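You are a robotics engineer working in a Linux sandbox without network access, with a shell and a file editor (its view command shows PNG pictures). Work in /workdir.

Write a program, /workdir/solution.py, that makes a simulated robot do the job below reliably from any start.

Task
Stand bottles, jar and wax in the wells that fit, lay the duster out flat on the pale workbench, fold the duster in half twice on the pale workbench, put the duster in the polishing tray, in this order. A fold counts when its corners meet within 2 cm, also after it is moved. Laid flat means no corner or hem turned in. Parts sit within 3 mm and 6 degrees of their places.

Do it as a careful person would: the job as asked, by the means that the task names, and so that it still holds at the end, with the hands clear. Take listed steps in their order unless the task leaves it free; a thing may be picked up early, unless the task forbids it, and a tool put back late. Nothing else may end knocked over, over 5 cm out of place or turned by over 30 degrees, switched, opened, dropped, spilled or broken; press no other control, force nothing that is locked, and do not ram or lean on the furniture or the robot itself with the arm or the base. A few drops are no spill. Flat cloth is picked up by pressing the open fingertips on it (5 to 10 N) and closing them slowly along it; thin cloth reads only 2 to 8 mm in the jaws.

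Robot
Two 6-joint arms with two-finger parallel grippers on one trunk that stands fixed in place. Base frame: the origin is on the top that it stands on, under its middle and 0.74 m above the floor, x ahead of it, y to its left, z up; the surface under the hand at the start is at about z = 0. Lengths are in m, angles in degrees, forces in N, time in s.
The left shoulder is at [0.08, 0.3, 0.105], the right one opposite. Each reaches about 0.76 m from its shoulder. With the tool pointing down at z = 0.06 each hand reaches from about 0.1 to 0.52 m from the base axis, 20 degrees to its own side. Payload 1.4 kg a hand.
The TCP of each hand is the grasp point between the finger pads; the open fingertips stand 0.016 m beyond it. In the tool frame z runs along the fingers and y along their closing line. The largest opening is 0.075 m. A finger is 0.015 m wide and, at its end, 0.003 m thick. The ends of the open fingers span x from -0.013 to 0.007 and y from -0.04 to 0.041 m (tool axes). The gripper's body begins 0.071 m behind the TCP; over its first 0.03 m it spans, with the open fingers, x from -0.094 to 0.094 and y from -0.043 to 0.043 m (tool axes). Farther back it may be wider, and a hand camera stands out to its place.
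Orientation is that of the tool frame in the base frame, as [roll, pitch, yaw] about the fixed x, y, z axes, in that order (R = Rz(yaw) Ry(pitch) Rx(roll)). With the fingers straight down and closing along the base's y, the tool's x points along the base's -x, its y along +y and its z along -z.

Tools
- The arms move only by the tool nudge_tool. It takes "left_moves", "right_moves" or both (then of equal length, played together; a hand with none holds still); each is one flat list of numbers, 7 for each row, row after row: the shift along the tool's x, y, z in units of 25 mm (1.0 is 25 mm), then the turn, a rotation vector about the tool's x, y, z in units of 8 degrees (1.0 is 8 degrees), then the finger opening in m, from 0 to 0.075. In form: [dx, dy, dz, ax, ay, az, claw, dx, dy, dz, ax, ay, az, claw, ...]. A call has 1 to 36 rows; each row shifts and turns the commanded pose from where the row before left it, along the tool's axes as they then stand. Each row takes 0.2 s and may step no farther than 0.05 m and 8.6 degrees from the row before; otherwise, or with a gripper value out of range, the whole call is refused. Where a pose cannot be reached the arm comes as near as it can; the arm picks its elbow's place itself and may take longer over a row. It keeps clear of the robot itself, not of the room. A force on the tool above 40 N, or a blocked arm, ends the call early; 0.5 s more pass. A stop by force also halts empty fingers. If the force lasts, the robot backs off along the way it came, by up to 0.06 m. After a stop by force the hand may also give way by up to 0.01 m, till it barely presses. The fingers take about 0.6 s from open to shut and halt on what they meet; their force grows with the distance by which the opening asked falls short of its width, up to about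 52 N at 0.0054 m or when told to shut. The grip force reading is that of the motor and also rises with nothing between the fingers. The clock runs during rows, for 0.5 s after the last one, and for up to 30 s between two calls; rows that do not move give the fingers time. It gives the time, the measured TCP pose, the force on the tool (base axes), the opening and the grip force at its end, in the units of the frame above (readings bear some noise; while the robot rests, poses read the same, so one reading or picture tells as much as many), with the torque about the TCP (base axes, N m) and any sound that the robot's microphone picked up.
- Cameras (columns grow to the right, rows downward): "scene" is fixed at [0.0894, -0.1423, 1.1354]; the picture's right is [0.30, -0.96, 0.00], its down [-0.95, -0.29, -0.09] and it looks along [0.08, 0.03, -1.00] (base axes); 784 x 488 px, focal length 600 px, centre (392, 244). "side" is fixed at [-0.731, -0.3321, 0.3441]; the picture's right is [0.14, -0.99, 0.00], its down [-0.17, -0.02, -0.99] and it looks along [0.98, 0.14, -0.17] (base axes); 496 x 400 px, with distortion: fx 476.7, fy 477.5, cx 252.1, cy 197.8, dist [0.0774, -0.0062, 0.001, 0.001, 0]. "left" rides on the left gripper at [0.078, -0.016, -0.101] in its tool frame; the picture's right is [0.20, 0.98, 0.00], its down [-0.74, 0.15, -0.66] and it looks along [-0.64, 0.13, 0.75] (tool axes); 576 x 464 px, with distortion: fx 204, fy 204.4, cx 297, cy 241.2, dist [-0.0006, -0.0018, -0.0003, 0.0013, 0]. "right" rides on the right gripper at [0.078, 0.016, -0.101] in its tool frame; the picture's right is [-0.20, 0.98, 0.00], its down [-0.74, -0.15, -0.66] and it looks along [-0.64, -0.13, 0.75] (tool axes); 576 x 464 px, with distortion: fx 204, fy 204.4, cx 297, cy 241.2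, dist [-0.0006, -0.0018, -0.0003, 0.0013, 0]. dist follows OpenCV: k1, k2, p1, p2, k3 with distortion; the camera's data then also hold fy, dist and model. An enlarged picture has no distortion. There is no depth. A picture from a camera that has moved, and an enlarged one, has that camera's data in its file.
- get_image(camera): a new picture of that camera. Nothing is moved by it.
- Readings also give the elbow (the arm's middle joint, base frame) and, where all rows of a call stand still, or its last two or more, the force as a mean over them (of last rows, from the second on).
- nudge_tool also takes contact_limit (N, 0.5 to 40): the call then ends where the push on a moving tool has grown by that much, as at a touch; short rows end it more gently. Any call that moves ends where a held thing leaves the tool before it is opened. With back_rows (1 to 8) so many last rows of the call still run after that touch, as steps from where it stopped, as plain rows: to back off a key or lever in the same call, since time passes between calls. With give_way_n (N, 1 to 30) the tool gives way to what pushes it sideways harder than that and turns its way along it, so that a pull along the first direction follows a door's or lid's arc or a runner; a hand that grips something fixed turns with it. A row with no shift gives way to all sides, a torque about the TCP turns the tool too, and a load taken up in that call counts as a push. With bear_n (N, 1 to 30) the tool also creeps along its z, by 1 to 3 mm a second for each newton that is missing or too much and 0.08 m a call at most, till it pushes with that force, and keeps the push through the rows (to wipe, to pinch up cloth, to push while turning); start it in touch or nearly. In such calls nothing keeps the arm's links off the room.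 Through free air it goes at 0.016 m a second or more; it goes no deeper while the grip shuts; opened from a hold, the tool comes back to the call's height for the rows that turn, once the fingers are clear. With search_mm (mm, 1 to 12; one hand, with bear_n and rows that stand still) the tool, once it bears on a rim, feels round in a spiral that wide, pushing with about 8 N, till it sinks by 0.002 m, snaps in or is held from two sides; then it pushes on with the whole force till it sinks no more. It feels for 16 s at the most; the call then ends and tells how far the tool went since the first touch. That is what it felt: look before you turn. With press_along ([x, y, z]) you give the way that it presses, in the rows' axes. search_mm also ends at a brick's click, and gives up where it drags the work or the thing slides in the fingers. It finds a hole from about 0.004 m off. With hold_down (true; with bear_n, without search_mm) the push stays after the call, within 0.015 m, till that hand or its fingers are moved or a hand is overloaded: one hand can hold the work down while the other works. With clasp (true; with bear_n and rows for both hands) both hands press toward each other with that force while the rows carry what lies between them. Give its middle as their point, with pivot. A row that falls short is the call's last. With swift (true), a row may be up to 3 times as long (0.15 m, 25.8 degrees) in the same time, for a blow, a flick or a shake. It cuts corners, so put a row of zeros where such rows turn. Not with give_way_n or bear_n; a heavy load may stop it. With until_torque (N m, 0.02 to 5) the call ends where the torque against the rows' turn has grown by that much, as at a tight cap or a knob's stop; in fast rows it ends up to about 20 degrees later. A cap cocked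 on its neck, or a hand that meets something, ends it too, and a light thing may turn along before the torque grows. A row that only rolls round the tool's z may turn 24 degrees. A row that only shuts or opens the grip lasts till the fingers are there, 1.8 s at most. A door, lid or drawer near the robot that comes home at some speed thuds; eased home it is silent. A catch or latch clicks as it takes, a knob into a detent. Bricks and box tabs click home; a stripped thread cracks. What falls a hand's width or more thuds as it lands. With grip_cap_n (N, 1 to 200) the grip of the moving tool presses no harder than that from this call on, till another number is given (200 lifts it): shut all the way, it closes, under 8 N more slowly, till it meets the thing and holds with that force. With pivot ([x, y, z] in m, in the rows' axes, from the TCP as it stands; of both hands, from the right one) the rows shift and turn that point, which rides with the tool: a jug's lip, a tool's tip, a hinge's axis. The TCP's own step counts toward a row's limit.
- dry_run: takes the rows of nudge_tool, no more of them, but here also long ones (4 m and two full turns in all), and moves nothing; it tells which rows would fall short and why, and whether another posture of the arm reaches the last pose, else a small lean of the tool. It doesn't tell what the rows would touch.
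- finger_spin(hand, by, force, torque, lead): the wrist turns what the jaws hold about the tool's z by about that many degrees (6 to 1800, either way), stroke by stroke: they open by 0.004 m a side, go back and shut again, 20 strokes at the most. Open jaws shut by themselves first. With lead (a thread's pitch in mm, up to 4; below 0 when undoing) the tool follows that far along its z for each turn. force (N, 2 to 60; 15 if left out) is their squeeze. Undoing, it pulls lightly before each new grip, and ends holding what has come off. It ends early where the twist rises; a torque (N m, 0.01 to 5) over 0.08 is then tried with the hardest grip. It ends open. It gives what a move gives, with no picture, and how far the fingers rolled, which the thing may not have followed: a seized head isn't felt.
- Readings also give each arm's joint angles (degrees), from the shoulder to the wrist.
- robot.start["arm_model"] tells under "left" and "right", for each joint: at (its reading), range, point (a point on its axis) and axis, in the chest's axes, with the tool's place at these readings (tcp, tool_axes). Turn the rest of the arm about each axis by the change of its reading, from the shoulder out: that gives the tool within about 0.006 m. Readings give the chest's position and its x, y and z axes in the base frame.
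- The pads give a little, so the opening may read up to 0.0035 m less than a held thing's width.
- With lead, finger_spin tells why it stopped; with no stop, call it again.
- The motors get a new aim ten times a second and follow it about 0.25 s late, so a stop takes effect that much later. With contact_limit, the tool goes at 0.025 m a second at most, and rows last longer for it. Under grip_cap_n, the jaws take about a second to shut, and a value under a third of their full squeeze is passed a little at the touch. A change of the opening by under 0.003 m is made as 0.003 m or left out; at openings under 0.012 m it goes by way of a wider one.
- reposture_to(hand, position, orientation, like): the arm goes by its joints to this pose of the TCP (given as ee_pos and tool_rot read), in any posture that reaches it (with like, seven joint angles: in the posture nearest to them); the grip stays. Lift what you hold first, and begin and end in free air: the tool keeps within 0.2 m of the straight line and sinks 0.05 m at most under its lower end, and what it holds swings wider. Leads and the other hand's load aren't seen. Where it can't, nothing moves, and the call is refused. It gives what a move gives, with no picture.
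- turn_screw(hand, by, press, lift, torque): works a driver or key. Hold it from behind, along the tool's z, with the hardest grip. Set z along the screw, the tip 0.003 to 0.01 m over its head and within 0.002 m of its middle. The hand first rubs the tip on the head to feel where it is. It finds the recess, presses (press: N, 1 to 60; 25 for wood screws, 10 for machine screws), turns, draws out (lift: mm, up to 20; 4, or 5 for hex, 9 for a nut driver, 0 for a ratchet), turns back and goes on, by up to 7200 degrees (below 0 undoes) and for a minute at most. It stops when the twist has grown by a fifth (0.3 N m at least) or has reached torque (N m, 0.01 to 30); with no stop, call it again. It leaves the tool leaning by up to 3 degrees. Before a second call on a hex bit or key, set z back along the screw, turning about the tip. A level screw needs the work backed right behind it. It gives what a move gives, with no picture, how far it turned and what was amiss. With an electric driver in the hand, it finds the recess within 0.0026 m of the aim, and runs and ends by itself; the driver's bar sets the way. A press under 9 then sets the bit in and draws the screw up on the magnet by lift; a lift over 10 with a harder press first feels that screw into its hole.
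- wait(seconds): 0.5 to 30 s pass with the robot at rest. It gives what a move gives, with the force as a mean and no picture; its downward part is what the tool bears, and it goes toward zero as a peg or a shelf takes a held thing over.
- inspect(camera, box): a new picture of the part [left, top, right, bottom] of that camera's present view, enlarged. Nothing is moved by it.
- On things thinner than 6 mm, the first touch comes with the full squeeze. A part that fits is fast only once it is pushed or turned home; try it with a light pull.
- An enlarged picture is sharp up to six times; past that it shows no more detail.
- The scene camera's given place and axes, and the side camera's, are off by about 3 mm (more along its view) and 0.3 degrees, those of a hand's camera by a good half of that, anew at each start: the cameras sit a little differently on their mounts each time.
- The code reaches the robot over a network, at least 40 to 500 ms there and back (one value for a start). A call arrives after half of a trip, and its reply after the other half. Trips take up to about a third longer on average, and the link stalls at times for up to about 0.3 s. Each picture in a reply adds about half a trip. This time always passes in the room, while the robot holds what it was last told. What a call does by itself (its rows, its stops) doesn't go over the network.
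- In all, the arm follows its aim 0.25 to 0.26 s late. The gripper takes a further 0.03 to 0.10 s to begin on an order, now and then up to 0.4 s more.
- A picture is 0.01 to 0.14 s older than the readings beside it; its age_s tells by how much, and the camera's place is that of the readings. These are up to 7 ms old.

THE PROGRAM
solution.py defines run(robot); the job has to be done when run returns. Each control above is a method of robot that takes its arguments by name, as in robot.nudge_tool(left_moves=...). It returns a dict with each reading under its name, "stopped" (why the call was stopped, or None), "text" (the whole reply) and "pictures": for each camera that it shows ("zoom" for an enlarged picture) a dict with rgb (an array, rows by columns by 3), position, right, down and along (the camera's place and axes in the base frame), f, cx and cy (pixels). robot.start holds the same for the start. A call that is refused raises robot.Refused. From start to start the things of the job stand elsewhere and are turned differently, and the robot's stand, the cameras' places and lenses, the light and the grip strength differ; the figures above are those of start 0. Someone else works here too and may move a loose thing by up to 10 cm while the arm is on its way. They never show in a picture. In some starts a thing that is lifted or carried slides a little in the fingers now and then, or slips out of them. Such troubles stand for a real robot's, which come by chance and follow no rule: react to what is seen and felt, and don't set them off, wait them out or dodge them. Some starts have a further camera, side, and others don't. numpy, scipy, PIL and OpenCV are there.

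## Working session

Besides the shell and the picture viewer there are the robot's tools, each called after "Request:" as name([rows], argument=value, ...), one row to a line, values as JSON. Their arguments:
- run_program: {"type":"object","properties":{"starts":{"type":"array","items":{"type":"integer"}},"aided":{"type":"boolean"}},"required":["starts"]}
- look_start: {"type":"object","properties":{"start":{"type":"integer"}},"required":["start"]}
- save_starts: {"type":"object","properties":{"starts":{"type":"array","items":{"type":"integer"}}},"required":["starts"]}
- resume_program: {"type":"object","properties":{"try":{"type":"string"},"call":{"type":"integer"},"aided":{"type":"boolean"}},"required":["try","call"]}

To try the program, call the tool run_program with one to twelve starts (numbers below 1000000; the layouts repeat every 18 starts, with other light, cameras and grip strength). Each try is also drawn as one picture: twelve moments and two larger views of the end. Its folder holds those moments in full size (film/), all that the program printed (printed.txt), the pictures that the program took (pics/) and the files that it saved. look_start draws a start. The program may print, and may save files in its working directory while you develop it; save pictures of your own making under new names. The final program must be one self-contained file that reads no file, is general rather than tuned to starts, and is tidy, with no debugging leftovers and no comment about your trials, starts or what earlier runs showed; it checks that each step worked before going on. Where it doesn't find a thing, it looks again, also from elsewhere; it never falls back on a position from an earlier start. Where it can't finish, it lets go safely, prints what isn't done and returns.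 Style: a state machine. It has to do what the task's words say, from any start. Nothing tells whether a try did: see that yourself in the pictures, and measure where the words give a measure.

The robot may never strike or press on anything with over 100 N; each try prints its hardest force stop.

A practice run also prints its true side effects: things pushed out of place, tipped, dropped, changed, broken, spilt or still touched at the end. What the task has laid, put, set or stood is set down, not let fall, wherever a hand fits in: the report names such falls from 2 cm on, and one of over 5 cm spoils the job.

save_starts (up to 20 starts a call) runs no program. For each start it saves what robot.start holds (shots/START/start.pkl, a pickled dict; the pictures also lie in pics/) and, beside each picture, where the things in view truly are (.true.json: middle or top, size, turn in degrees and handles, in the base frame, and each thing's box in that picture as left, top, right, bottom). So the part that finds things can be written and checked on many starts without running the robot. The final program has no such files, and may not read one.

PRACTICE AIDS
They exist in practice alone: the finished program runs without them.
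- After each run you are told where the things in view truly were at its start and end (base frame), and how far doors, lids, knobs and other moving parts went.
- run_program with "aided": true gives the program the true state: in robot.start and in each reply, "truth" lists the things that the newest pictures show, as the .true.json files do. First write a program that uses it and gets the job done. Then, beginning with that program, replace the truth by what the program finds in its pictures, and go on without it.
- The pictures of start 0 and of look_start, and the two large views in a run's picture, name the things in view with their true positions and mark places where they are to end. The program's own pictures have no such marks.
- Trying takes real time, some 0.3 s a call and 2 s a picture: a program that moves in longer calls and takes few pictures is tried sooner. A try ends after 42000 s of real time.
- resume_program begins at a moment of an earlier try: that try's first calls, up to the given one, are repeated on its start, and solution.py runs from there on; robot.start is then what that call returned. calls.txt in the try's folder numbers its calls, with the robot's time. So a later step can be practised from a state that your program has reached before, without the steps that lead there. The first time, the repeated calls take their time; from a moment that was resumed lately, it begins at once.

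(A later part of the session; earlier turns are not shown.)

```bash
cd /workdir && cat parts/30_tray.py parts/40_room.py
```

```text
# ------------------------------------------------------ the tray and its things

class Container:
    """A round container: its well (in the tray's axes) and its outline, bottom up."""

    def __init__(self, name, well_x, well_radius, radius, shoulder, cap_radius, height, grip_height):
        self.name, self.well, self.well_radius = name, vec(well_x, 0.116), well_radius
        self.radius, self.shoulder, self.cap_radius = radius, shoulder, cap_radius
        self.height, self.grip_height = height, grip_height
        self.foot = None


FLOOR, RACK_TOP, RIM_TOP, RACK_FRONT = 0.006, 0.0203, 0.028, 0.08
TRAY_HALF, TRAY_INNER = np.array([0.12, 0.16]), np.array([0.1132, 0.1532])


def make_containers():
    return [Container("pumice jar", 0.030, 0.025, 0.024, 0.055, 0.0245, 0.055, 0.041),
            Container("wax stick", 0.089, 0.0165, 0.0155, 0.075, 0.016, 0.075, 0.052),
            Container("oil bottle", -0.030, 0.013, 0.012, 0.052, 0.008, 0.080, 0.042),
            Container("shellac bottle", -0.085, 0.020, 0.019, 0.066, 0.0095, 0.095, 0.052)]


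def tints(rgb, blur):
    """Log brightness, redness and yellowness, which the light changes only by a constant."""
    r, g, b = np.moveaxis(np.log(cv2.GaussianBlur(rgb.astype(np.float32), (0, 0), blur) + 4), -1, 0)
    return g, r - g, g - b


def edge_layers(rgb, blur):
    """The two images in which the tray's edges are sought: brightness and warmth."""
    light, red, yellow = tints(rgb, blur)
    return np.dstack([np.exp(light) / 100, 3 * red + 1.5 * yellow])


class Edges:
    """Points on a model's outlines, with normals, the layer that shows them and their sense."""

    def __init__(self):
        self.parts = []

    def add(self, points, normals, layer, sense, visible=True):
        count = len(points)
        rest = [np.broadcast_to(v, count) for v in (layer, sense, visible)]
        self.parts.append((points, np.broadcast_to(normals, points.shape), *rest))

    def arrays(self):
        return [np.concatenate(column) for column in zip(*self.parts)]


def on_level(points, eye, z):
    """Where the sight lines through the points cross the level z."""
    return points + (eye - points) * ((z - points[..., 2]) / (eye[2] - points[..., 2]))[..., None]


def hidden_by(points, eye, foot, radius, height):
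    """Which points an upright cylinder hides from the eye."""
    low, run = points[:, :2], (on_level(points, eye, foot[2] + height) - points)[:, :2]
    t = np.clip(((foot[:2] - low) * run).sum(1) / ((run ** 2).sum(1) + 1e-12), 0, 1)
    return np.linalg.norm(low + t[:, None] * run - foot[:2], axis=1) < radius


class Tray:
    """The tray's place and the model of its edges, which also serves to locate cameras."""

    def __init__(self, containers):
        self.containers = containers
        self.middle, self.yaw = None, 0.0

    def to_base(self, local):
        return np.asarray(local) @ rot_z(self.yaw).T + vec(self.middle, 0)

    def to_local(self, points):
        return (np.asarray(points) - vec(self.middle, 0)) @ rot_z(self.yaw)

    def put(self, place):
        """Note a new place (x, y, yaw); what stands in the tray goes along."""
        things = [(t, self.to_local(t.foot)) for t in self.containers if t.foot is not None]
        self.middle, self.yaw = place[:2], place[2]
        for thing, local in things:
            thing.foot = self.to_base(local)

    def outline(self, grow=0.0, z=0.0):
        return self.to_base([vec((TRAY_HALF + grow) * s, z) for s in ((1, 1), (-1, 1), (-1, -1), (1, -1))])

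    def well(self, thing):
        return self.to_base(vec(thing.well, FLOOR))

    def gap(self, places):
        """Level distance of places from the tray's outside."""
        local = (np.asarray(places)[..., :2] - self.middle) @ rot_z(self.yaw)[:2, :2]
        return np.linalg.norm(np.maximum(abs(local) - TRAY_HALF, 0), axis=-1)

    def edges(self, eye):
        """The edges that show from the eye: points, normals, layers and senses, in the base frame."""
        eye_local, model = self.to_local(eye), Edges()
        ring = np.array([vec(toward(a), 0) for a in range(0, 360, 10)])

        def over_rim(points):
            return (abs(on_level(points, eye_local, RIM_TOP)[:, :2]) < TRAY_INNER - 0.003).all(1)

        def straight(axis, at, z, ends, count):
            points = np.column_stack([np.full(count, at), np.linspace(*ends, count), np.full(count, z)])
            return points[:, [1, 0, 2]] if axis else points

        for thing in self.containers:
            top, bottom = (vec(thing.well, z) + thing.well_radius * ring for z in (RACK_TOP, FLOOR))
            past = [np.linalg.norm(on_level(p, eye_local, z)[:, :2] - thing.well, axis=1) - thing.well_radius
                    for p, z in ((top, FLOOR), (bottom, RACK_TOP))]
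            model.add(top, ring, 0, np.sign(past[0]), (abs(past[0]) > 0.003) & over_rim(top))
            model.add(bottom, ring, 0, -1, (past[1] < -0.003) & over_rim(bottom))
        front = straight(1, RACK_FRONT, RACK_TOP if eye_local[1] > RACK_FRONT else FLOOR, (-0.1, 0.1), 30)
        model.add(front, [0, -1, 0], 0, 1, over_rim(front))
        for axis, sign in itertools.product((0, 1), (-1, 1)):
            normal, out = sign * np.eye(3)[axis], sign * eye_local[axis]
            if (axis, sign) != (1, -1):
                ends, count = ((-0.1, 0.1), 30) if axis else ((0.09, 0.143), 10)
                z = RACK_TOP if out < TRAY_INNER[axis] else 0.026
                model.add(straight(axis, sign * TRAY_INNER[axis], z, ends, count), normal, 0, 1)
            span = TRAY_HALF[1 - axis] - 0.015
            z = 0.0236 if out < TRAY_HALF[axis] else 0.005
            model.add(straight(axis, sign * (TRAY_HALF[axis] + 0.0004), z, (-span, span), 32), normal, 1, -1)
        points, normals, layers, senses, visible = model.arrays()
        points, normals = self.to_base(points), normals @ rot_z(self.yaw).T
        for thing in self.containers:
            if thing.foot is not None:
                visible = visible & ~hidden_by(points, eye, thing.foot, thing.radius + 0.005, thing.height + 0.003)
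        return points[visible], normals[visible], layers[visible], senses[visible]

    def find(self, cam):
        """Search a whole scene picture for a warm rectangle with a dark rack at one end."""
        grid = Grid([-0.05, -0.55], [0.75, 0.55], 0.004)
        rgb, seen = grid.picture(cam, 0.015)
        light, red, yellow = tints(rgb, 0.8)
        wood = seen & (yellow > np.percentile(yellow[seen], 45))
        warm = np.clip((red - np.median(red[wood])) / 0.1, -0.3, 1) * seen
        rack = np.clip((np.median(light[wood]) - light) / 0.5, 0, 1) * np.clip(warm, 0, 1)
        cells = (np.moveaxis(np.indices((113, 113)), 0, -1) - 56) * grid.cell
        rough = []
        for yaw in range(0, 360, 3):
            local = cells @ rot_z(yaw)[:2, :2]
            inside = (abs(local) < TRAY_HALF).all(-1)
            around = (abs(local) < TRAY_HALF + 0.025).all(-1) & ~inside
            end = inside & (local[..., 1] > RACK_FRONT)
            score = sum(cv2.filter2D(layer.astype(np.float32), -1, (a / a.sum() - b / b.sum()).astype(np.float32))
                        for layer, a, b in ((warm, inside, around), (rack, end, inside & ~end)))
            rough.append((score.max(), grid.place(np.unravel_index(score.argmax(), score.shape)), yaw))
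        fits = []
        while rough:
            self.put(vec(*max(rough, key=lambda r: r[0])[1:]))
            rough = [r for r in rough if abs(wrap(r[2] - self.yaw)) > 25]
            fits.append((self.fit(cam), self.middle, self.yaw))
        agreement, *place = max(fits, key=lambda f: f[0])
        self.put(vec(*place))
        return agreement

    def fit(self, cam, blocked=None, doubt=9):
        """Refine a place that is off by up to doubt mm; gives the share of edges that agree."""
        pixel = cam["f"] / dist(cam["position"], vec(self.middle, 0)) / 1000
        for reach in (doubt, 9, 5, 3, 1.5, 1):
            found = EdgeMatch(cam, self.edges(cam["position"]), max(reach * pixel, 2), blocked)
            if found.count < 40:
                return 0.0
            pivot = vec(self.middle, 0)
            fit = least_squares(lambda x: found.misfit(nudged(cam, vec(x[:2], 0, 0, 0, x[2]), pivot)), np.zeros(3),
                                loss="cauchy", f_scale=max(0.5, reach * pixel / 5))
            self.put(vec(self.middle - fit.x[:2] / 1000, self.yaw - fit.x[2]))
        return found.agreement(nudged(cam, vec(fit.x[:2], 0, 0, 0, fit.x[2]), pivot), max(1.0, 0.7 * pixel))

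    def locate_camera(self, cam, pivot, spread, search):
        """Where a hand camera truly was, from the tray's edges: camera, covariance and agreement."""
        blocked = finger_mask(cam["rgb"])
        results = []
        for change in self.likely_turns(cam, pivot, blocked) if search else [np.zeros(6)]:
            for reach in (8, 5, 3, 2):
                now = nudged(cam, change, pivot)
                found = EdgeMatch(now, self.edges(now["position"]), reach, blocked)
                if found.count < 25:
                    break
                fit = least_squares(lambda x: vec(found.misfit(nudged(cam, x, pivot)), 0.4 * x / spread), change,
                                    loss="cauchy", f_scale=max(0.4, reach / 5))
                change = fit.x
            else:
                now = nudged(cam, change, pivot)
                at_camera = np.eye(6)
                at_camera[:3, 3:] = np.radians(1000) * np.cross(np.eye(3), now["position"] - pivot).T
                covariance = at_camera @ np.linalg.inv(fit.jac.T @ fit.jac) @ at_camera.T * 0.5
                results.append((now, covariance, found.agreement(now, 0.8)))
        return max(results, key=lambda r: r[2], default=(cam, None, 0.0))

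    def likely_turns(self, cam, pivot, blocked):
        """The few turns of a camera that bring the model's edges nearest to the picture's."""
        points, normals, layers, senses = self.edges(cam["position"])
        across = image_normals(cam, points, normals)
        steps = np.arange(-7.5, 7.6, 1.5)
        changes = np.array([vec(0, 0, 0, turn) for turn in itertools.product(steps, repeat=3)])
        pixels = np.array([project(nudged(cam, x, pivot), points) for x in changes])
        image = edge_layers(cam["rgb"], 2.5)
        jump = (sample(image, pixels + 3 * across) - sample(image, pixels - 3 * across))[:, np.arange(len(points)), layers]
        usable = in_picture(cam, pixels, 3) & (sample(blocked, pixels) == 0)
        chosen = []
        for k in np.argsort(-(np.clip(jump * senses, -0.3, 0.3) * usable).sum(1)):
            if all(abs(changes[k] - other).max() > 2 for other in chosen):
                chosen.append(changes[k])
                if len(chosen) == 4:
                    break
        return chosen


def finger_mask(rgb):
    """The dark grey gripper in the lower part of a hand picture."""
    smooth = cv2.GaussianBlur(rgb.astype(np.float32), (0, 0), 1.5)
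    most, least = smooth.max(2), smooth.min(2)
    mask = (most - least < 0.22 * most + 3) & (most < 110)
    mask[:int(0.41 * len(mask))] = False
    return cv2.dilate(mask.astype(np.uint8), np.ones((9, 9), np.uint8))


def image_normals(cam, points, normals):
    """Unit vectors in the picture across level edges, on the side of their normals."""
    pixels = project(cam, points)
    across = (project(cam, points + 1e-4 * np.cross(normals, UP)) - pixels)[:, ::-1] * [1, -1]
    across /= np.linalg.norm(across, axis=1, keepdims=True) + 1e-12
    return across * np.sign(((project(cam, points + 1e-4 * normals) - pixels) * across).sum(1))[:, None]


def strongest_steps(profiles, offsets):
    """Place and size of the steepest rise in each profile, favouring the middle."""
    slope, offsets = profiles[:, 2:] - profiles[:, :-2], offsets[1:-1]
    k = np.clip((slope * np.exp(-0.5 * (offsets / offsets[-1]) ** 2)).argmax(1), 1, len(offsets) - 2)
    before, peak, after = (slope[np.arange(len(k)), k + d] for d in (-1, 0, 1))
    fine = 0.5 * (before - after) / np.minimum(before - 2 * peak + after, -1e-9)
    return offsets[k] + np.clip(fine, -1, 1) * (offsets[1] - offsets[0]), peak * (peak >= before) * (peak >= after)


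class EdgeMatch:
    """A model's edge points paired with the edges found next to them in a picture."""

    def __init__(self, cam, edges, reach, blocked=None):
        pixels = project(cam, edges[0])
        usable = in_picture(cam, pixels, 3) & (True if blocked is None else sample(blocked, pixels) == 0)
        points, normals, layers, senses, pixels = (a[usable] for a in (*edges, pixels))
        across = image_normals(cam, points, normals)
        offsets = np.arange(-reach - 1, reach + 1.01, 0.5)
        profiles = sample(edge_layers(cam["rgb"], max(0.9, reach / 4)), pixels[:, None] + offsets[:, None] * across[:, None])
        place, size = strongest_steps(profiles[np.arange(len(points)), :, layers] * senses[:, None], offsets)
        good = size > 0.012
        self.total, self.count = len(points), good.sum()
        self.points, self.across, self.pixels = points[good], across[good], (pixels + place[:, None] * across)[good]
        self.weight = (np.minimum(size / 0.06, 1) * np.where(layers == 1, 0.5, 1))[good]

    def distances(self, cam):
        return ((project(cam, self.points) - self.pixels) * self.across).sum(1)

    def misfit(self, cam):
        return self.distances(cam) * self.weight

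    def agreement(self, cam, within):
        return float((abs(self.distances(cam)) < within).sum() / self.total)

# ------------------------------------------------------------------- the room

RAISED = [(-35, 75, 60), (-10, 70, 70), (-25, 105, 70), (-10, 35, 65), (20, 45, 70)]
BACK_LIMIT, FRONT_LIMIT, SIDE_LIMIT, CLUTTER_TOP = -0.17, 0.72, 0.43, 0.13


def prism_gap(level_gap, z, top):
    return np.hypot(level_gap, np.maximum(z - top, 0))


def ball_gap(ours, theirs):
    return float((np.linalg.norm(ours[0][:, None] - theirs[0], axis=2) - ours[1][:, None] - theirs[1]).min())


class Room:
    """What the arms must keep clear of, and the ways round it."""

    def __init__(self, rig, tray):
        self.rig, self.tray = rig, tray
        self.grid = Grid([-0.25, -1.0], [0.8, 1.0], 0.005)
        self.bare = np.zeros(self.grid.shape, bool)
        self.clutter_gap = np.ones(self.grid.shape)
        self.open_side = 0

    def clearance(self, arm, q, width=OPEN, touching=False, spare=None, others=True):
        """Least gap between an arm and its surroundings; touching fingers may be at bench or tray."""
        centres, radii = arm.spheres(q, width)
        x, y, z = centres.T
        low = np.minimum(z, prism_gap(self.tray.gap(centres), z, RIM_TOP))
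        low[:4] += touching
        gaps = [low, x - BACK_LIMIT, FRONT_LIMIT - x, np.hypot(x, y) - 0.045,
                prism_gap(self.grid.read(self.clutter_gap, centres), z, CLUTTER_TOP)]
        gaps += [SIDE_LIMIT - side * y for side in (1, -1) if side != self.open_side]
        gaps += [prism_gap(np.maximum(np.hypot(x - t.foot[0], y - t.foot[1]) - t.radius, 0), z, t.foot[2] + t.height)
                 for t in self.tray.containers if t.foot is not None and t is not spare]
        for other in self.rig.arms:
            mount = prism_gap(np.maximum(np.hypot(x - other.axis[0], y - other.axis[1]) - 0.05, 0), z, 0.14)
            plate = np.linalg.norm(np.maximum(abs(centres[:, :2] - other.axis[:2]) - [0.04, 0.1], 0), axis=1)
            gaps += [np.minimum(mount, prism_gap(plate, z, 0.02)) + (np.arange(len(z)) > 19)]
            if others and other is not arm:
                theirs, sizes = other.resting_spheres()
                gaps.append((np.linalg.norm(centres[:, None] - theirs, axis=2) - sizes).min(1) - 0.02)
        return float((np.min(gaps, 0) - radii).min())

    def route(self, arm, goal, margin):
        """A joint path to the goal that keeps its distance, by way of raised postures if need be."""
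        start = arm.motor_joints(arm.aim)
        margin = min(margin, *(self.clearance(arm, q, arm.width) - 0.004 for q in (start, goal)))
        leaving, arriving = ([vec(q[0], *posture, 0, q[5]) for posture in RAISED] for q in (start, goal))
        ahead = [vec(bearing, *posture, 0, 0) for bearing in (-20 * arm.side, 0) for posture in RAISED]
        ways = [[]] + [[q] for q in leaving + arriving + ahead] + [[a, b] for a in leaving for b in arriving]
        ways += [[a, b, c] for a, c in zip(leaving, arriving) for b in ahead]
        legs = {}

        def leg(a, b):
            key = a.tobytes() + b.tobytes()
            if key not in legs:
                path = arm.sweep(a, b)
                legs[key] = path if all(self.clearance(arm, q, arm.width) >= margin for q in path) else None
            return legs[key]

        for stops in sorted(([start, *way, goal] for way in ways), key=lambda s: abs(np.diff(s, axis=0))[:, :5].sum()):
            if all(leg(a, b) for a, b in zip(stops, stops[1:])):
                return [q for a, b in zip(stops, stops[1:]) for q in leg(a, b)]
        return None

    def travel(self, arm, goal, width=None):
        self.make_way(arm, [goal])
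        path = self.route(arm, goal, 0.02 if arm.calibrated else 0.04)
        if path is None:
            raise Setback(f"no free way for the {arm.name} arm")
        if arm.play(path, width):
            raise Setback(f"the {arm.name} arm met something on its way")

    def make_way(self, arm, path):
        """Send the other arm off if it stands near a path of this one."""
        other = self.rig.other(arm)
        taken = [np.concatenate(part) for part in zip(*(arm.spheres(q, OPEN) for q in path))]
        if ball_gap(taken, other.resting_spheres()) < 0.05 and not other.holding:
            self.stand_aside(other, lambda q: max(0.08 - ball_gap(taken, other.spheres(q, OPEN)), 0))

    def hidden(self, arm, q, points):
        """Which points the arm hides from the scene camera."""
        centres, radii = arm.spheres(q, arm.width)
        eye = self.rig.scene["position"]
        rays = (points - eye) / np.linalg.norm(points - eye, axis=1, keepdims=True)
        return (np.linalg.norm(np.cross(rays[:, None], centres - eye), axis=2) < radii + 0.02).any(1)

    def clear_view(self, points):
        for arm in sorted((a for a in self.rig.arms if not a.holding), key=lambda a: a.tip()[2]):
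            if self.hidden(arm, arm.motor_joints(arm.aim), points).any() or arm.tip()[2] < 0.15:
                self.stand_aside(arm, lambda q: self.hidden(arm, q, points).mean())

    def stand_aside(self, arm, cost):
        """Raise an arm to the posture of least cost that it can get to."""
        now = arm.motor_joints(arm.aim)
        spots = [vec(arm.side * bearing, *posture, 0, 0) for bearing in range(-50, 111, 10) for posture in RAISED]
        spots = [q for q in spots if self.clearance(arm, q) > 0.03 and arm.side * arm.true_pose(q)[0][1] > 0.12]
        for q in sorted(spots, key=lambda q: cost(q) + abs(q - now).sum() / 20000)[:15]:
            path = self.route(arm, q, 0.02 if arm.calibrated else 0.04)
            if abs(q - now).max() < 1 or (path and not arm.play(path)):
                return
        raise Setback(f"the {arm.name} arm cannot stand aside")

    def arm_mask(self, cam):
        """Where the arms show in a picture of the scene camera."""
        mask = np.zeros(cam["rgb"].shape[:2], np.uint8)
        for arm in self.rig.arms:
            centres, radii = arm.resting_spheres()
            sizes = cam["f"] * (radii + 0.012) / ((centres - cam["position"]) @ cam["along"])
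            for pixel, size in zip(project(cam, centres), sizes):
                cv2.circle(mask, tuple(int(v) for v in pixel), int(size), 1, -1)
        return mask


# ---------------------------------------------------------------- calibration

def hand_camera_at(arm, q):
    """The hand camera as it would stand at joint angles q."""
    p, R = arm.true_pose(q)
    return carried(arm.camera, R, p)


def hand_picture(rig, arm):
    arm.hold()
    return arm.true_camera(rig.picture(arm.name), arm.motor_joints())


def in_hand_view(cam, points):
    """Which points show in a hand picture beside and above the fingers."""
    pixels = project(cam, points)
    size = np.array(cam["rgb"].shape[1::-1])
    u, v = (pixels / size).T
    return in_picture(cam, pixels, 10) & ((v < 0.46) | ((abs(u - 0.5) > 0.27) & (v < 0.62)))


def tray_views(room, arm, count):
    """Postures, as unlike each other as can be, from which the hand camera sees the tray well."""
    tray, random = room.tray, np.random.default_rng(0)
    wells = np.array([tray.well(thing) for thing in tray.containers])
    views = []
    for _ in range(6000):
        p = vec(random.uniform(0.1, 0.55), arm.side * random.uniform(-0.12, 0.38), random.uniform(0.11, 0.22))
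        bearing = arm.bearing(p)
        R = leaning(bearing + random.uniform(-110, 110), random.uniform(0, 40), bearing + random.uniform(-50, 50))
        q = arm.joints_for(p, R)
        if slack(q) < 4:
            continue
        cam = hand_camera_at(arm, q)
        if (in_hand_view(cam, wells).sum() >= 3 and in_hand_view(cam, tray.outline()).sum() >= 2
                and dist(cam["position"], vec(tray.middle, 0)) < 0.42 and room.clearance(arm, q, others=False) > 0.045):
            views.append((dist(cam["position"], wells.mean(0)), q))
    views = [q for _, q in sorted(views, key=lambda v: v[0])[:max(len(views) // 2, 3 * count)]]
    chosen = views[:1]
    while len(chosen) < min(count, len(views)):
        chosen.append(max(views, key=lambda q: min(dist(q, other) for other in chosen)))
    order = chosen[:1]
    while len(order) < len(chosen):
        order.append(min((q for q in chosen if not any(q is o for o in order)), key=lambda q: dist(q, order[-1])))
    return order


def sight_tray(room, arm):
    """Locate the hand camera by the tray, learn from it, and give the located picture (or None)."""
    cam, q = room.rig.picture(arm.name), arm.motor_joints()
    unsure = len(arm.sightings) < 3
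    spread = vec([12] * 3, [3] * 3) if unsure else vec([5] * 3, [1.2] * 3)
    seen, covariance, agreement = room.tray.locate_camera(arm.true_camera(cam, q), arm.pose()[0] + 0.1 * UP,
                                                          spread, unsure)
    if agreement < 0.5:
        return None
    arm.learn(cam, q, seen, covariance)
    return seen


def calibrate(room, arm):
    """Show the tray to the hand camera from several postures and fit the arm's errors."""
    arm.sightings, arm.errors = [], 0 * arm.errors
    for q in tray_views(room, arm, 9):
        room.make_way(arm, [q])
        if room.route(arm, q, 0.04):
            room.travel(arm, q, OPEN)
            arm.hold()
            sight_tray(room, arm)
    misfit = abs(arm.misfit(arm.errors))[len(arm.errors):]
    if len(arm.sightings) < 5 or np.median(misfit) > 1.5:
        raise Setback(f"the {arm.name} arm could not be calibrated")
    arm.calibrated = True
```

```bash
cd /workdir && cat parts/50_slide.py parts/60_cloth.py parts/70_hands.py; cat dev/h.py dev/ex.py dev/off.py dev/mv.py
```

```text
# ----------------------------------------------------------- sliding the tray

RIM_SPOTS = ([(vec(side * 0.1166, y), 90) for side in (-1, 1) for y in (-0.13, -0.09, -0.04, 0.0, 0.04)]
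             + [(vec(x, -0.1566), 0) for x in (-0.08, 0.0, 0.08)])


def tray_from_above(room):
    """Measure the tray's place with the scene camera; gives the enlarged picture, or None."""
    rig, tray = room.rig, room.tray
    for again in (False, True):
        if again:
            believed = vec(tray.middle, tray.yaw)
            if tray.find(rig.picture("scene")) < 0.45:
                tray.put(believed)
                break
        points = tray.to_base([vec(x, y, 0) for x in np.linspace(-0.13, 0.13, 6) for y in np.linspace(-0.17, 0.17, 7)])
        room.clear_view(points)
        view = rig.close_up("scene", rig.scene, np.vstack([tray.outline(0.02), tray.outline(0, 0.1)]))
        blocked, believed = room.arm_mask(view), vec(tray.middle, tray.yaw)
        pixels = project(view, points)
        shown = in_picture(view, pixels) & (sample(blocked, pixels) == 0)
        if shown.mean() > 0.55 and tray.fit(view, blocked, 20) > 0.5:
            return view
        tray.put(believed)
    return None


def find_tray(room):
    """Measure the tray's place, from above or else with a hand camera; gives the picture."""
    view, tray = tray_from_above(room), room.tray
    if view is not None:
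        return view
    for arm in sorted((a for a in room.rig.arms if a.calibrated), key=lambda a: -a.radius(tray.middle)):
        for q in tray_views(room, arm, 3):
            room.travel(arm, q, OPEN)
            view, believed = hand_picture(room.rig, arm), vec(tray.middle, tray.yaw)
            if tray.fit(view, finger_mask(view["rgb"]), 20) > 0.45:
                return view
            tray.put(believed)
    raise Setback("the tray is not to be seen")


def tray_course(tray, stops):
    """Places (x, y, yaw) of the tray, a small step apart, on its way through the stops."""
    course = [vec(tray.middle, tray.yaw)]
    for stop in stops:
        start = course[-1]
        move = vec(stop[:2] - start[:2], wrap(stop[2] - start[2]))
        count = int(max(1, np.linalg.norm(move[:2]) / 0.012, abs(move[2]) / 3))
        course += [start + move * k / count for k in range(1, count + 1)]
    return course


def rim_pose(place, spot, yaw, lean):
    R = rot_z(place[2]) @ leaning(yaw, abs(lean), yaw + (180 if lean < 0 else 0))
    return vec(place[:2], 0) + rot_z(place[2]) @ vec(spot, 0.012) - R @ FINGERTIP, R


def best_rim_grip(room, course):
    """The arm and the poses with which one grip on the rim takes the tray farthest along its course."""
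    tray, best = room.tray, (0, None, [])
    for arm, (spot, along), flip, lean in itertools.product(room.rig.arms, RIM_SPOTS, (0, 180), (0, -15, 15, -30, 30)):
        poses, least = [], 90
        for place in course:
            pose = rim_pose(place, spot, along + flip, lean)
            q = arm.joints_for(*pose)
            if min(slack(q), slack(arm.joints_for(pose[0] + 0.045 * UP, pose[1]))) < 3:
                break
            tray.put(place)
            if room.clearance(arm, q, 0.024, touching=True, others=False) < 0.006:
                break
            poses.append(pose)
            least = min(least, slack(q))
        score = len(poses) + (min(least, 20) - abs(lean) / 3) / 40
        if len(poses) > 1 and score > best[0]:
            best = score, arm, poses
    tray.put(course[0])
    return best[1:]


def slide_tray(room, goal):
    """Slide the tray by its rim to a place (x, y, yaw), turning it where there is room to."""
    rig, tray = room.rig, room.tray
    for _ in range(8):
        turn = abs(wrap(goal[2] - tray.yaw))
        if dist(tray.middle, goal[:2]) < 0.012 and turn < 3:
            return
        room_to_turn = vec(0.29, np.clip(tray.middle[1], -0.08, 0.08))
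        course = tray_course(tray, [vec(room_to_turn, tray.yaw), vec(room_to_turn, goal[2]), goal] if turn > 10 else [goal])
        arm, poses = best_rim_grip(room, course)
        if arm is None:
            raise Setback("no grip on the tray's rim is within reach")
        p, R = poses[0]
        room.make_way(arm, [arm.joints_for(*pose) for pose in poses[::4]])
        room.travel(arm, arm.joints_for(p + 0.045 * UP, R), 0.024)
        arm.settle(p + 0.03 * UP, R)
        if not arm.follow([(p, R)], step=0.01, contact_limit=15):
            arm.hold(0.0)
            if 0.003 < arm.reading("width") < 0.01:
                if not arm.follow(poses[1:], step=0.015):
                    arm.settle(*poses[-1])
                tray.put(course[np.argmin([dist(pose[0], arm.pose()[0]) for pose in poses])])
        arm.hold(0.024)
        arm.shift(0.04 * UP)
        find_tray(room)
    raise Setback("the tray did not get to its place")


# ------------------------------------------------------------ seeing the duster

SIDE = 0.356


def yellowness(rgb):
    return tints(rgb, 0.7)[2]


class Tip:
    """A pointed place of the duster's outline, with the directions of its two flanks."""

    def __init__(self, index, place, rays):
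        self.index, self.place, self.rays = index, place, rays
        self.inward = heading(rays[0] + rays[1])
        self.angle = abs(wrap(heading(rays[0]) - heading(rays[1])))


class Stretch:
    """A fairly straight part of the outline between two tips, and how well it lies along the weave."""

    def __init__(self, ends, bulge, along_weave):
        self.ends, self.bulge, self.along_weave = ends, bulge, along_weave
        self.length = dist(ends[0].place, ends[1].place)
        self.middle = (ends[0].place + ends[1].place) / 2


class Outline:
    """The duster as one picture shows it, laid out on the bench."""

    def __init__(self, room, cam, blocked, low, high):
        self.grid = Grid(low, high, 0.0015)
        self.rgb, seen = self.grid.picture(cam, 0.003)
        places = self.grid.places()
        self.seen = seen & (sample(blocked, project(cam, np.dstack([places, 0 * seen]))) == 0)
        yellow = yellowness(self.rgb)
        wood = np.percentile(yellow[self.seen & (room.tray.gap(places) > 0.01) & room.grid.read(room.bare, places)], 25)
        mask = ndimage.binary_opening((yellow > wood + 0.2) & seen & (room.tray.gap(places) > 0.01), iterations=2)
        labels, count = ndimage.label(mask)
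        self.mask = ndimage.binary_fill_holes(labels == 1 + np.argmax(np.bincount(labels.ravel(), minlength=2)[1:]))
        self.area = self.mask.sum() * self.grid.cell ** 2
        contour = max(cv2.findContours(self.mask.astype(np.uint8), cv2.RETR_EXTERNAL, cv2.CHAIN_APPROX_NONE)[0], key=len)
        self.rim = self.grid.place(contour[:, 0, ::-1])
        self.cells = places[self.mask]
        self.middle = self.cells.mean(0)
        self.depth = ndimage.distance_transform_edt(self.mask) * self.grid.cell

    def tips(self):
        """The outline's pointed places that lie in plain view."""
        disc = np.hypot(*(np.indices((41, 41)) - 20)) * self.grid.cell < 0.025
        angles = 360 * self.grid.read(cv2.filter2D(self.mask.astype(np.float32), -1, disc / disc.sum()), self.rim) - 8
        view = self.grid.read(ndimage.distance_transform_edt(np.pad(self.seen, 1))[1:-1, 1:-1], self.rim) * self.grid.cell
        tips = []
        for k in np.flatnonzero((angles == ndimage.minimum_filter1d(angles, 31, mode="wrap")) & (angles < 145) & (view > 0.01)):
            flanks = [self.rim[(k + way * np.arange(5, 28)) % len(self.rim)] for way in (1, -1)]
            middles = [flank.mean(0) for flank in flanks]
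            rays = [np.linalg.svd(flank - middle)[2][0] for flank, middle in zip(flanks, middles)]
            rays = [ray * np.sign(ray @ (middle - self.rim[k])) for ray, middle in zip(rays, middles)]
            apex = middles[0] + rays[0] * np.linalg.lstsq(np.transpose(rays), middles[1] - middles[0], rcond=None)[0][0]
            tips.append(Tip(k, apex if dist(apex, self.rim[k]) < 0.007 else self.rim[k], rays))
        return tips

    def weave(self):
        """For each cell, the strength of the red check line through it times e to the 4i(its heading)."""
        red = tints(self.rgb, 1.2)[1]
        xx, xy, yy = (cv2.Sobel(red, cv2.CV_32F, 2 - k, k, ksize=5) for k in (2, 1, 0))
        bend = (xx - yy + 2j * xy)[self.mask]
        strength = np.minimum(abs(bend), np.maximum(-(xx + yy)[self.mask], 0)) * (self.depth[self.mask] > 0.006)
        return np.maximum(strength - 2 * np.median(abs(bend)), 0) * np.exp(2j * np.angle(bend))

    def stretches(self):
        weave, found = self.weave(), []
        for a, b in itertools.permutations(self.tips(), 2):
            along, length = unit(b.place - a.place), dist(a.place, b.place)
            across = np.array([-along[1], along[0]])
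            bulge = abs((np.roll(self.rim, -a.index, 0)[:(b.index - a.index) % len(self.rim) + 1] - a.place) @ across).max()
            if length > 0.13 and bulge < 0.012 + 0.06 * length:
                run, depth = ((self.cells - a.place) @ np.column_stack([along, across])).T
                lines = weave[(run > 0) & (run < length) & (abs(depth) < 0.06)]
                match = (lines.sum() * np.exp(-4j * np.radians(heading(along)))).real / (abs(lines).sum() + 1e-9)
                found.append(Stretch((a, b), bulge, match))
        return found

    def spot(self, tip, yaw, width):
        """The place nearest to a tip where both open fingers come down on cloth, or None."""
        near = self.cells[np.linalg.norm(self.cells - tip.place, axis=1) < 0.06]
        soles = np.array([side * width / 2 * toward(yaw + 90) + end * 0.003 * toward(yaw) for side in (-1, 1) for end in (-1, 1)])
        near = near[self.grid.read(self.depth, near[:, None] + soles).min(1) > 0.006]
        return near[np.linalg.norm(near - tip.place, axis=1).argmin()] if len(near) else None

# ---------------------------------------------------------- handling the duster

class Pinch:
    """A way to pinch cloth: the arm, the tool's pose with its fingertips on the bench, and the opening."""

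    def __init__(self, arm, spot, yaw, lean, width):
        self.arm, self.spot, self.yaw, self.lean, self.width = arm, spot, yaw, lean, width
        self.R = leaning(yaw, abs(lean), yaw + (180 if lean < 0 else 0))
        self.p = vec(spot, 0) - self.R @ FINGERTIP

    def joints(self, height):
        return self.arm.joints_for(self.p + height * UP, self.R)


class Hands:
    """Pinching, carrying and laying cloth with one arm or both."""

    def __init__(self, room):
        self.room, self.rig = room, room.rig

    def holders(self):
        return [arm for arm in self.rig.arms if arm.holding]

    def reach(self, arm, spot, yaw, width, liked=0, hover=0.05):
        """The pinch on a spot whose lean (only about the closing line) is nearest to the liked one, or None."""
        for lean in sorted(range(-45, 46, 3), key=lambda lean: abs(lean - liked)):
            pinch = Pinch(arm, spot, yaw, lean, width)
            joints = [pinch.joints(z) for z in (0.0, hover)]
            if min(map(slack, joints)) > 3 and all(
                    self.room.clearance(arm, q, width, touching=True, others=self.rig.other(arm).holding) > 0.004
                    for q in joints):
                return pinch
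        return None

    def take(self, pinch, hover=0.05):
        """Press the open fingertips on the cloth and close them slowly; tells whether they hold some."""
        arm, p, R = pinch.arm, pinch.p, pinch.R
        self.room.travel(arm, pinch.joints(hover), pinch.width)
        arm.follow([(p + 0.025 * UP, R)], step=0.02)
        arm.settle(p + 0.025 * UP, R)
        arm.follow([(p + 0.005 * UP, R)], step=0.008)
        press = dict(bear_n=7, press_along=(R.T @ -UP).tolist())
        arm.hold(rows=10, **press)
        for width in np.arange(pinch.width - 0.009, 0.0125, -0.009):
            arm.hold(float(width), **press)
        arm.hold(0.0, rows=3, **press)
        arm.hold(rows=2, grip_cap_n=40)
        arm.shift(0.008 * UP, grip_cap_n=200)
        arm.yaw, arm.holding = pinch.yaw, arm.reading("width") > 0.001
        if not arm.holding:
            self.let_go([arm])
        return arm.holding

    def let_go(self, arms, width=0.03):
        self.rig.hold(arms, width, 2)
        for arm in arms:
            arm.holding = False
        self.rig.follow(arms, [[(arm.aimed()[0] + 0.04 * UP, arm.aimed()[1]) for arm in arms]], step=0.02)

    def pose(self, arm, tip, roll, liked=0):
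        """The pose with the fingertips at a place whose outward lean is nearest to the liked one."""
        for lean in sorted(range(-30, 100, 2), key=lambda lean: abs(lean - liked)):
            R = leaning(arm.bearing(tip) + roll, lean, arm.bearing(tip))
            q = arm.joints_for(tip - R @ FINGERTIP, R)
            if slack(q) > 4 and self.room.clearance(arm, q, 0.0, touching=True, others=False) > 0.004:
                return tip - R @ FINGERTIP, R
        raise Setback(f"the {arm.name} hand cannot get to {np.round(tip, 2)}")

    def course(self, arms, stations):
        """The arms' poses, a short way apart, through stations that give (x, y, z, yaw) for each fingertip."""
        stops = np.array([[vec(at[:3], wrap(at[3] - arm.bearing(at))) for arm, at in zip(arms, station)]
                          for station in stations])
        poses = []
        for last, move in zip(stops, np.diff(stops, axis=0)):
            count = int(1 + max(np.linalg.norm(move[:, :3], axis=1).max() / 0.05, abs(move[:, 3]).max() / 15))
            for k in range(1, count + 1):
                poses.append(self.poses(arms, last + move * k / count))
        return poses

    def poses(self, arms, stop):
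        """Poses for (x, y, z, roll) of each hand; two hands lean as far as it takes to keep them apart."""
        for lean in range(0, 61, 6):
            poses = [self.pose(arm, at[:3], np.clip(at[3], -105, 105), lean) for arm, at in zip(arms, stop)]
            if len(arms) == 1 or self.gap([arm.joints_for(*pose) for arm, pose in zip(arms, poses)]) > 0.025:
                return poses
        raise Setback("the arms would meet")

    def gap(self, joints, width=0.0):
        return ball_gap(*(arm.spheres(q, width) for arm, q in zip(self.rig.arms, joints)))

    def carry(self, arms, stations, step=0.03):
        paths = lines(arms, self.course(arms, [[vec(arm.tip(), arm.yaw) for arm in arms], *stations]), step, 6)
        if len(arms) == 1:
            self.room.make_way(arms[0], paths[0][::3])
        self.run(arms, paths)
        for arm, at in zip(arms, stations[-1]):
            arm.yaw = at[3]

    def run(self, arms, paths, **options):
        stopped = self.rig.play(arms, paths, **options)
        for arm in arms:
            arm.holding = arm.holding and arm.reading("width") > 0.001
        if stopped or not all(arm.holding for arm in arms):
            raise Setback(stopped or "the duster slipped out of the fingers")

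    def shake(self, arms, times):
        """Jerk the hanging cloth up and down so that its tangles drop out."""
        poses = [arm.aimed() for arm in arms]
        drops = (0.06, 0.0) * times + (0.0,) * 4
        self.run(arms, [[arm.joints_for(p - drop * UP, R) for drop in drops] for arm, (p, R) in zip(arms, poses)], swift=True)


def bar(middle, z, span, yaws, turn=0.0):
    """A station for both hands, a span apart on a line that is turned from the y axis."""
    return [vec(middle + side * span / 2 * toward(90 + turn), z, yaw + turn) for side, yaw in zip((1, -1), yaws)]


class Pair:
    """Two pinches and the way on which they lift the cloth until it hangs across the robot's front."""

    def __init__(self, pinches, turn, centre_y):
        self.pinches, self.turn, self.centre_y = pinches, turn, centre_y
        self.yaws = [pinch.yaw - turn for pinch in pinches]
        line = pinches[0].spot - pinches[1].spot
        self.span = np.linalg.norm(line)
        middle, goal, slant = pinches[1].spot + line / 2, vec(0.37, centre_y), wrap(heading(line) - 90)
        self.lift = [bar(middle + (goal - middle) * t, 0.06 + 0.2 * t, self.span - 0.01,
                         [y + (turn - slant) * (1 - t) for y in self.yaws], slant * (1 - t)) for t in np.linspace(0, 1, 5)]

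    def at(self, x, z):
        return bar(vec(x, self.centre_y), z, self.span - 0.01, self.yaws)


def plan_pair(hands, outline, stretch, centre_y, width=0.035):
    """The best way for the two hands to take a stretch by its ends, or None."""
    options = []
    for tips in (stretch.ends, stretch.ends[::-1]):
        turn = wrap(heading(tips[0].place - tips[1].place) - 90)
        choices = [[], []]
        for arm, tip, choice in zip(hands.rig.arms, tips, choices):
            for yaw, lean in itertools.product((0, -45, 45, -90) if abs(turn) < 125 else (), (0, 24)):
                spot = outline.spot(tip, turn + arm.side * yaw, width)
                pinch = None if spot is None else hands.reach(arm, spot, turn + arm.side * yaw, width, lean)
                if pinch:
                    choice.append((abs(yaw) / 90 + abs(pinch.lean) / 45 + dist(spot, tip.place) / 0.02, pinch))
        options += [(a[0] + b[0] + abs(turn) / 45, Pair([a[1], b[1]], turn, centre_y)) for a, b in itertools.product(*choices)]
    for _, pair in sorted(options, key=lambda option: option[0]):
        if min(hands.gap([pair.pinches[0].joints(a), pair.pinches[1].joints(b)], width)
               for a, b in ((0, 0), (0, 0.05), (0.05, 0))) > 0.028:
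            try:
                hands.course(hands.rig.arms, [[vec(p.spot, 0.01, p.yaw) for p in pair.pinches], *pair.lift, pair.at(0.17, 0.015)])
                return pair
            except Setback:
                continue
    return None
"""dev harness: counting wrapper, checkpoints, picture dumps"""
import sys,pickle,json,glob,os,time; sys.path.insert(0,'/workdir/dev')
import numpy as np, cv2
np.set_printoptions(precision=3,suppress=True,linewidth=170)
class Rec:
    def __init__(s,robot,n=0,save=True):
        s.r=robot; s.n=n; s.start=robot.start; s.Refused=robot.Refused; s.truth={}; s.save=save; s.clock=0; s.readings=None; s.note(robot.start)
    def note(s,rep):
        for t in rep.get('truth') or []:
            if t['name'] not in s.truth or ('centre' in t)==('centre' in s.truth[t['name']]): s.truth[t['name']]=t
        s.clock=rep.get('clock',getattr(s,'clock',0))
    def __getattr__(s,name):
        if name.startswith('__'): raise AttributeError(name)
        def call(**k):
            rep=getattr(s.r,name)(**k); s.n+=1; s.note(rep); s.last=rep
            if s.save and name in('get_image','inspect'):
                c=list(rep['pictures'].values())[0]; f=f"v{s.n:04d}_{k['camera']}{'z' if name=='inspect' else ''}"
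                cv2.imwrite(f+'.png',c['rgb'][...,::-1])
                json.dump({**{a:(b.tolist() if hasattr(b,'tolist') else b) for a,b in c.items() if a!='rgb'},'truth':rep.get('truth'),'r':getattr(s,'readings',None)},open(f+'.json','w'))
            if name in('nudge_tool','wait'):
                odd=[l for l in rep['text'].split('\n') if l.strip() and not l.startswith(('clock','left_','right_','chest','left joints','right joints','stops so far'))]
                if odd: print(f'   !{s.n}',' | '.join(odd)[:330])
            if name in('nudge_tool','wait'): s.readings={a:b for a,b in rep.items() if a.startswith(('left','right'))}
            return rep
        return call
def checkpoint(rig,obj,tag=''):
    rec=rig.robot; rig.robot=None
    pickle.dump((rig,obj,rec.n,rec.truth),open(f'ck{rec.n:04d}.pkl','wb')); rig.robot=rec; print('CK',rec.n,tag,'t=%.0f'%rec.clock)
def restore(robot,run,n):
    rig,obj,n,tr=pickle.load(open(f'/workdir/runs/{run}/ck{n:04d}.pkl','rb')); rig.robot=Rec(robot,n); rig.robot.truth=tr; return rig,obj
def load(f):
    c=json.load(open(f[:-4]+'.json')); c['rgb']=cv2.imread(f)[...,::-1].copy()
    for k in('position','right','down','along'): c[k]=np.array(c[k])
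    return c
from h import *; from core import *
CK={9:('024_start9',72),4:('026_start4',86),1:('026_start1',88),16:('024_start16',74),15:('024_start15',153),0:('026_start0',90)}
class X:
    show=1
    def __init__(s,robot,run,n):
        s.rig,s.room=restore(robot,run,n); s.init()
    def init(s):
        s.rec=s.rig.robot; s.near=s.rig.arms[0 if s.room.open_side>0 else 1]; s.far=s.rig.other(s.near); s.sg=s.near.side
        s.L,s.R=s.A=s.rig.arms; s.H=Hands(s.room)
        for a in s.A:
            if not hasattr(a,'holding'): a.holding=0.001<a.reading('width')<0.006
            a.yaw=getattr(a,'yaw',0.0); a.rest=None,None
        s.area=np.array([[x,y*s.sg,0] for x in np.linspace(.1,.52,7) for y in np.linspace(-.16,.3,8)]); s.room.bare[:]=True
    def ck(s,tag=''): checkpoint(s.rig,s.room,tag)
    @property
    def C(s): return np.array(s.rec.truth['duster']['own_corners'])
    def look(s,tag,clear=True):
        if clear: s.room.clear_view(s.area)
        c=s.rig.close_up('scene',s.rig.scene,np.array([[x,y*s.sg,0] for x in(.05,.56) for y in(-.19,.4)]))
        d=s.rec.truth['duster']; g=Grid([0.03,0.08*s.sg-0.3],[0.56,0.08*s.sg+0.3],0.00125)
        o=g.picture(c)[0][::-1,::-1,::-1].copy()
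        def uv(q): i=g.index(q); return (int(g.shape[1]-1-i[1]),int(g.shape[0]-1-i[0]))
        for k,q in enumerate(d.get('own_corners',[])): cv2.circle(o,uv(q),3,(255,0,0),1); cv2.putText(o,str(k),uv(q),0,0.5,(255,0,0),1)
        s.o=Outline(s.room,c,s.room.arm_mask(c),[0.03,0.11*s.sg-0.32],[0.6,0.11*s.sg+0.32]); s.t=s.o.tips()
        for t in s.t: cv2.line(o,uv(t.place),uv(t.place+0.02*toward(t.inward)),(0,0,255),1); cv2.putText(o,'%d'%t.angle,uv(t.place-0.015*toward(t.inward)+[0,.01]),0,0.4,(0,0,160),1)
        s.s=s.o.stretches()
        for e in s.s*s.show: cv2.line(o,uv(e.ends[0].place),uv(e.ends[1].place),(0,160,0),1); cv2.putText(o,'%.1f'%e.along_weave,uv(e.middle),0,0.45,(0,100,0),1)
        cv2.imwrite(f'o{s.rec.n:04d}_{tag}.png',o)
        print(s.rec.n,tag,str(np.rint(s.C*1000).astype(int).tolist()).replace(' ',''),d.get('lies_open'),'%.2f'%(s.o.area/SIDE**2),{k:v for k,v in d.items() if k not in('name','centre','corners','own_corners','lies_open','top_z','box')} or '')
        return s.o
    def both(s,pair):
        s.room.make_way(s.L,[pair.pinches[0].joints(0)])
        for p in pair.pinches:
            ok=s.H.take(p); print('  take',p.arm.name[0],p.spot,int(p.yaw),p.lean,p.arm.reading('width'),end='')
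            if not ok:
                if s.H.holders(): s.H.let_go(s.H.holders())
                print(); return False
        print(); return True
    def lay(s,pair,end=0.17,drop=0.33,far=0.55,shakes=3):
        s.H.carry(s.A,[*pair.lift,pair.at(0.43,0.44)])
        if shakes: s.H.shake(s.A,shakes)
        s.H.carry(s.A,[pair.at(x,z) for x,z in((far,drop+0.02),(far-0.09,drop-0.04),(end+0.04,0.05),(end,0.015))])
    def spread(s,n):
        for it in range(n):
            if s.H.holders(): s.H.let_go(s.H.holders())
            o=s.look('free'); s.ck()
            if o.area>0.96*SIDE**2: return True
            for e in sorted(s.s,key=lambda e:-(min(e.length,0.34)/0.1+2*e.along_weave-e.bulge/0.02-sum(abs(t.angle-90) for t in e.ends)/60)):
                pair=plan_pair(s.H,o,e,0.04*s.sg)
                if pair: break
                print('  no plan',e.middle)
            else: return False
            if s.both(pair): s.lay(pair)
from ex import *
def offline(run,n,pic=None):
    x=X.__new__(X); x.rig,x.room,n,tr=pickle.load(open(f'/workdir/runs/{run}/ck{n:04d}.pkl','rb')); x.init(); x.tr=tr
    f=f'/workdir/runs/{run}/v{pic or n:04d}_scenez.png'
    if os.path.exists(f):
        x.c=c=load(f); x.o=Outline(x.room,c,x.room.arm_mask(c),[0.03,0.11*x.sg-0.32],[0.6,0.11*x.sg+0.32])
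    return x
import sys,glob,os; sys.path.insert(0,'/workdir/dev')
from mont import *
run=sys.argv[1]; pat=sys.argv[2] if len(sys.argv)>2 else 'v*'; cols=int(sys.argv[3]) if len(sys.argv)>3 else 3; sc=float(sys.argv[4]) if len(sys.argv)>4 else 0.6
fs=[]
for r in sorted(glob.glob(f'/workdir/runs/{run}')):
  for p in pat.split(','): fs+=sorted(glob.glob(f'{r}/{p}.png')+glob.glob(f'{r}/{p}.jpg'))
a=int(sys.argv[5]) if len(sys.argv)>5 else 0; b=int(sys.argv[6]) if len(sys.argv)>6 else 40
print(len(fs)); fs=fs[a:b]
cv2.imwrite('/workdir/view/m.png',mont([cv2.imread(f) for f in fs],cols,sc,[(f.split('/')[3].split('start')[1]+':' if '*' in run else '')+os.path.basename(f)[:-4] for f in fs]))
```

```bash
cd /workdir && cat solution.py; cat runs/026_start4/solution.py; ls runs/044_start9 | head -40
```

```text
import sys; sys.path.insert(0,'/workdir/dev')
from ex import *
def run(robot):
    x=X(robot,'040_start9',649); H=x.H; x.show=0; x.look('0')
    w=0.05; e1,e2=0.028,0.016; y0=-90
    tips=[max(x.t,key=lambda t:t.place@[1,s*.7]) for s in (1,-1)]
    turn=wrap(heading(tips[0].place-tips[1].place)-90)
    P=[H.reach(a,t.place-e1*toward(turn)-a.side*e2*toward(turn+90),turn+a.side*y0,w) for a,t in zip(x.A,tips)]
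    pair=Pair(P,turn,0.03)
    if not x.both(pair): x.look('fail'); return
    H.carry(x.A,[*pair.lift,pair.at(0.43,0.44)]); H.shake(x.A,2); x.ck()
    def say(t): x.rig.picture('scene'); print(t,np.rint(1000*x.L.tip()),np.rint(1000*x.C[:,[0,2]]).astype(int).tolist())
    for s in((0.55,0.36),(0.46,0.29),(0.38,0.21),(0.3,0.13),(0.24,0.07),(0.2,0.035),(0.17,0.015)):
        H.carry(x.A,[pair.at(*s)]); say('at')
        if s[1]<0.15: x.rig.wait(2); say('  2s')
    x.look('H',False); x.ck()
    x.rig.follow(x.A,[[(a.aimed()[0]+[-0.005,0,-0.008],a.aimed()[1]) for a in x.A]],step=0.01)
    x.rig.follow(x.A,[[(a.aimed()[0]+[-0.035,0,0],a.aimed()[1]) for a in x.A]],step=0.007,width=0.02); say('wiped')
    H.let_go(x.A,0.02); x.look('wipe'); x.ck()
import sys; sys.path.insert(0,'/workdir/dev')
from h import *; from core import *
def run(robot):
    rec=Rec(robot); rig=Rig(rec); tray=Tray(make_containers()); room=Room(rig,tray)
    tray.find(rig.scene)
    tt=[t for t in robot.start['truth'] if t['name']=='polishing tray' and 'centre' in t][0]
    for th in tray.containers:
        th.foot=tray.to_base((np.array(rec.truth[th.name]['centre'])-tt['centre'])@rot_z(tt['yaw'])*[1,1,0]+[0,0,FLOOR])
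    find_tray(room)
    room.open_side=1 if rec.truth['duster']['centre'][1]>0 else -1
    for a in rig.arms:
        calibrate(room,a); print(len(a.sightings),end=' '); room.stand_aside(a,lambda q:abs(q[0])/100)
    checkpoint(rig,room,'calibrated')
    t=time.process_time()
    slide_tray(room,vec(0.28,-0.295*room.open_side,tray.yaw+wrap(90-tray.yaw,180))); print(tray.middle,tray.yaw,time.process_time()-t)
    checkpoint(rig,room,'parked')
calls.txt
ck0680.pkl
ck0703.pkl
ck0711.pkl
film
film.png
o0650_0.png
o0703_H.png
o0711_wipe.png
pics
printed.txt
solution.py
v0650_scenez.json
v0650_scenez.png
v0682_scene.json
v0682_scene.png
v0684_scene.json
v0684_scene.png
v0686_scene.json
v0686_scene.png
v0688_scene.json
v0688_scene.png
v0690_scene.json
v0690_scene.png
v0692_scene.json
v0692_scene.png
v0694_scene.json
v0694_scene.png
v0696_scene.json
v0696_scene.png
v0698_scene.json
v0698_scene.png
v0700_scene.json
v0700_scene.png
v0702_scene.json
v0702_scene.png
v0703_scenez.json
v0703_scenez.png
v0706_scene.json
v0706_scene.png
```

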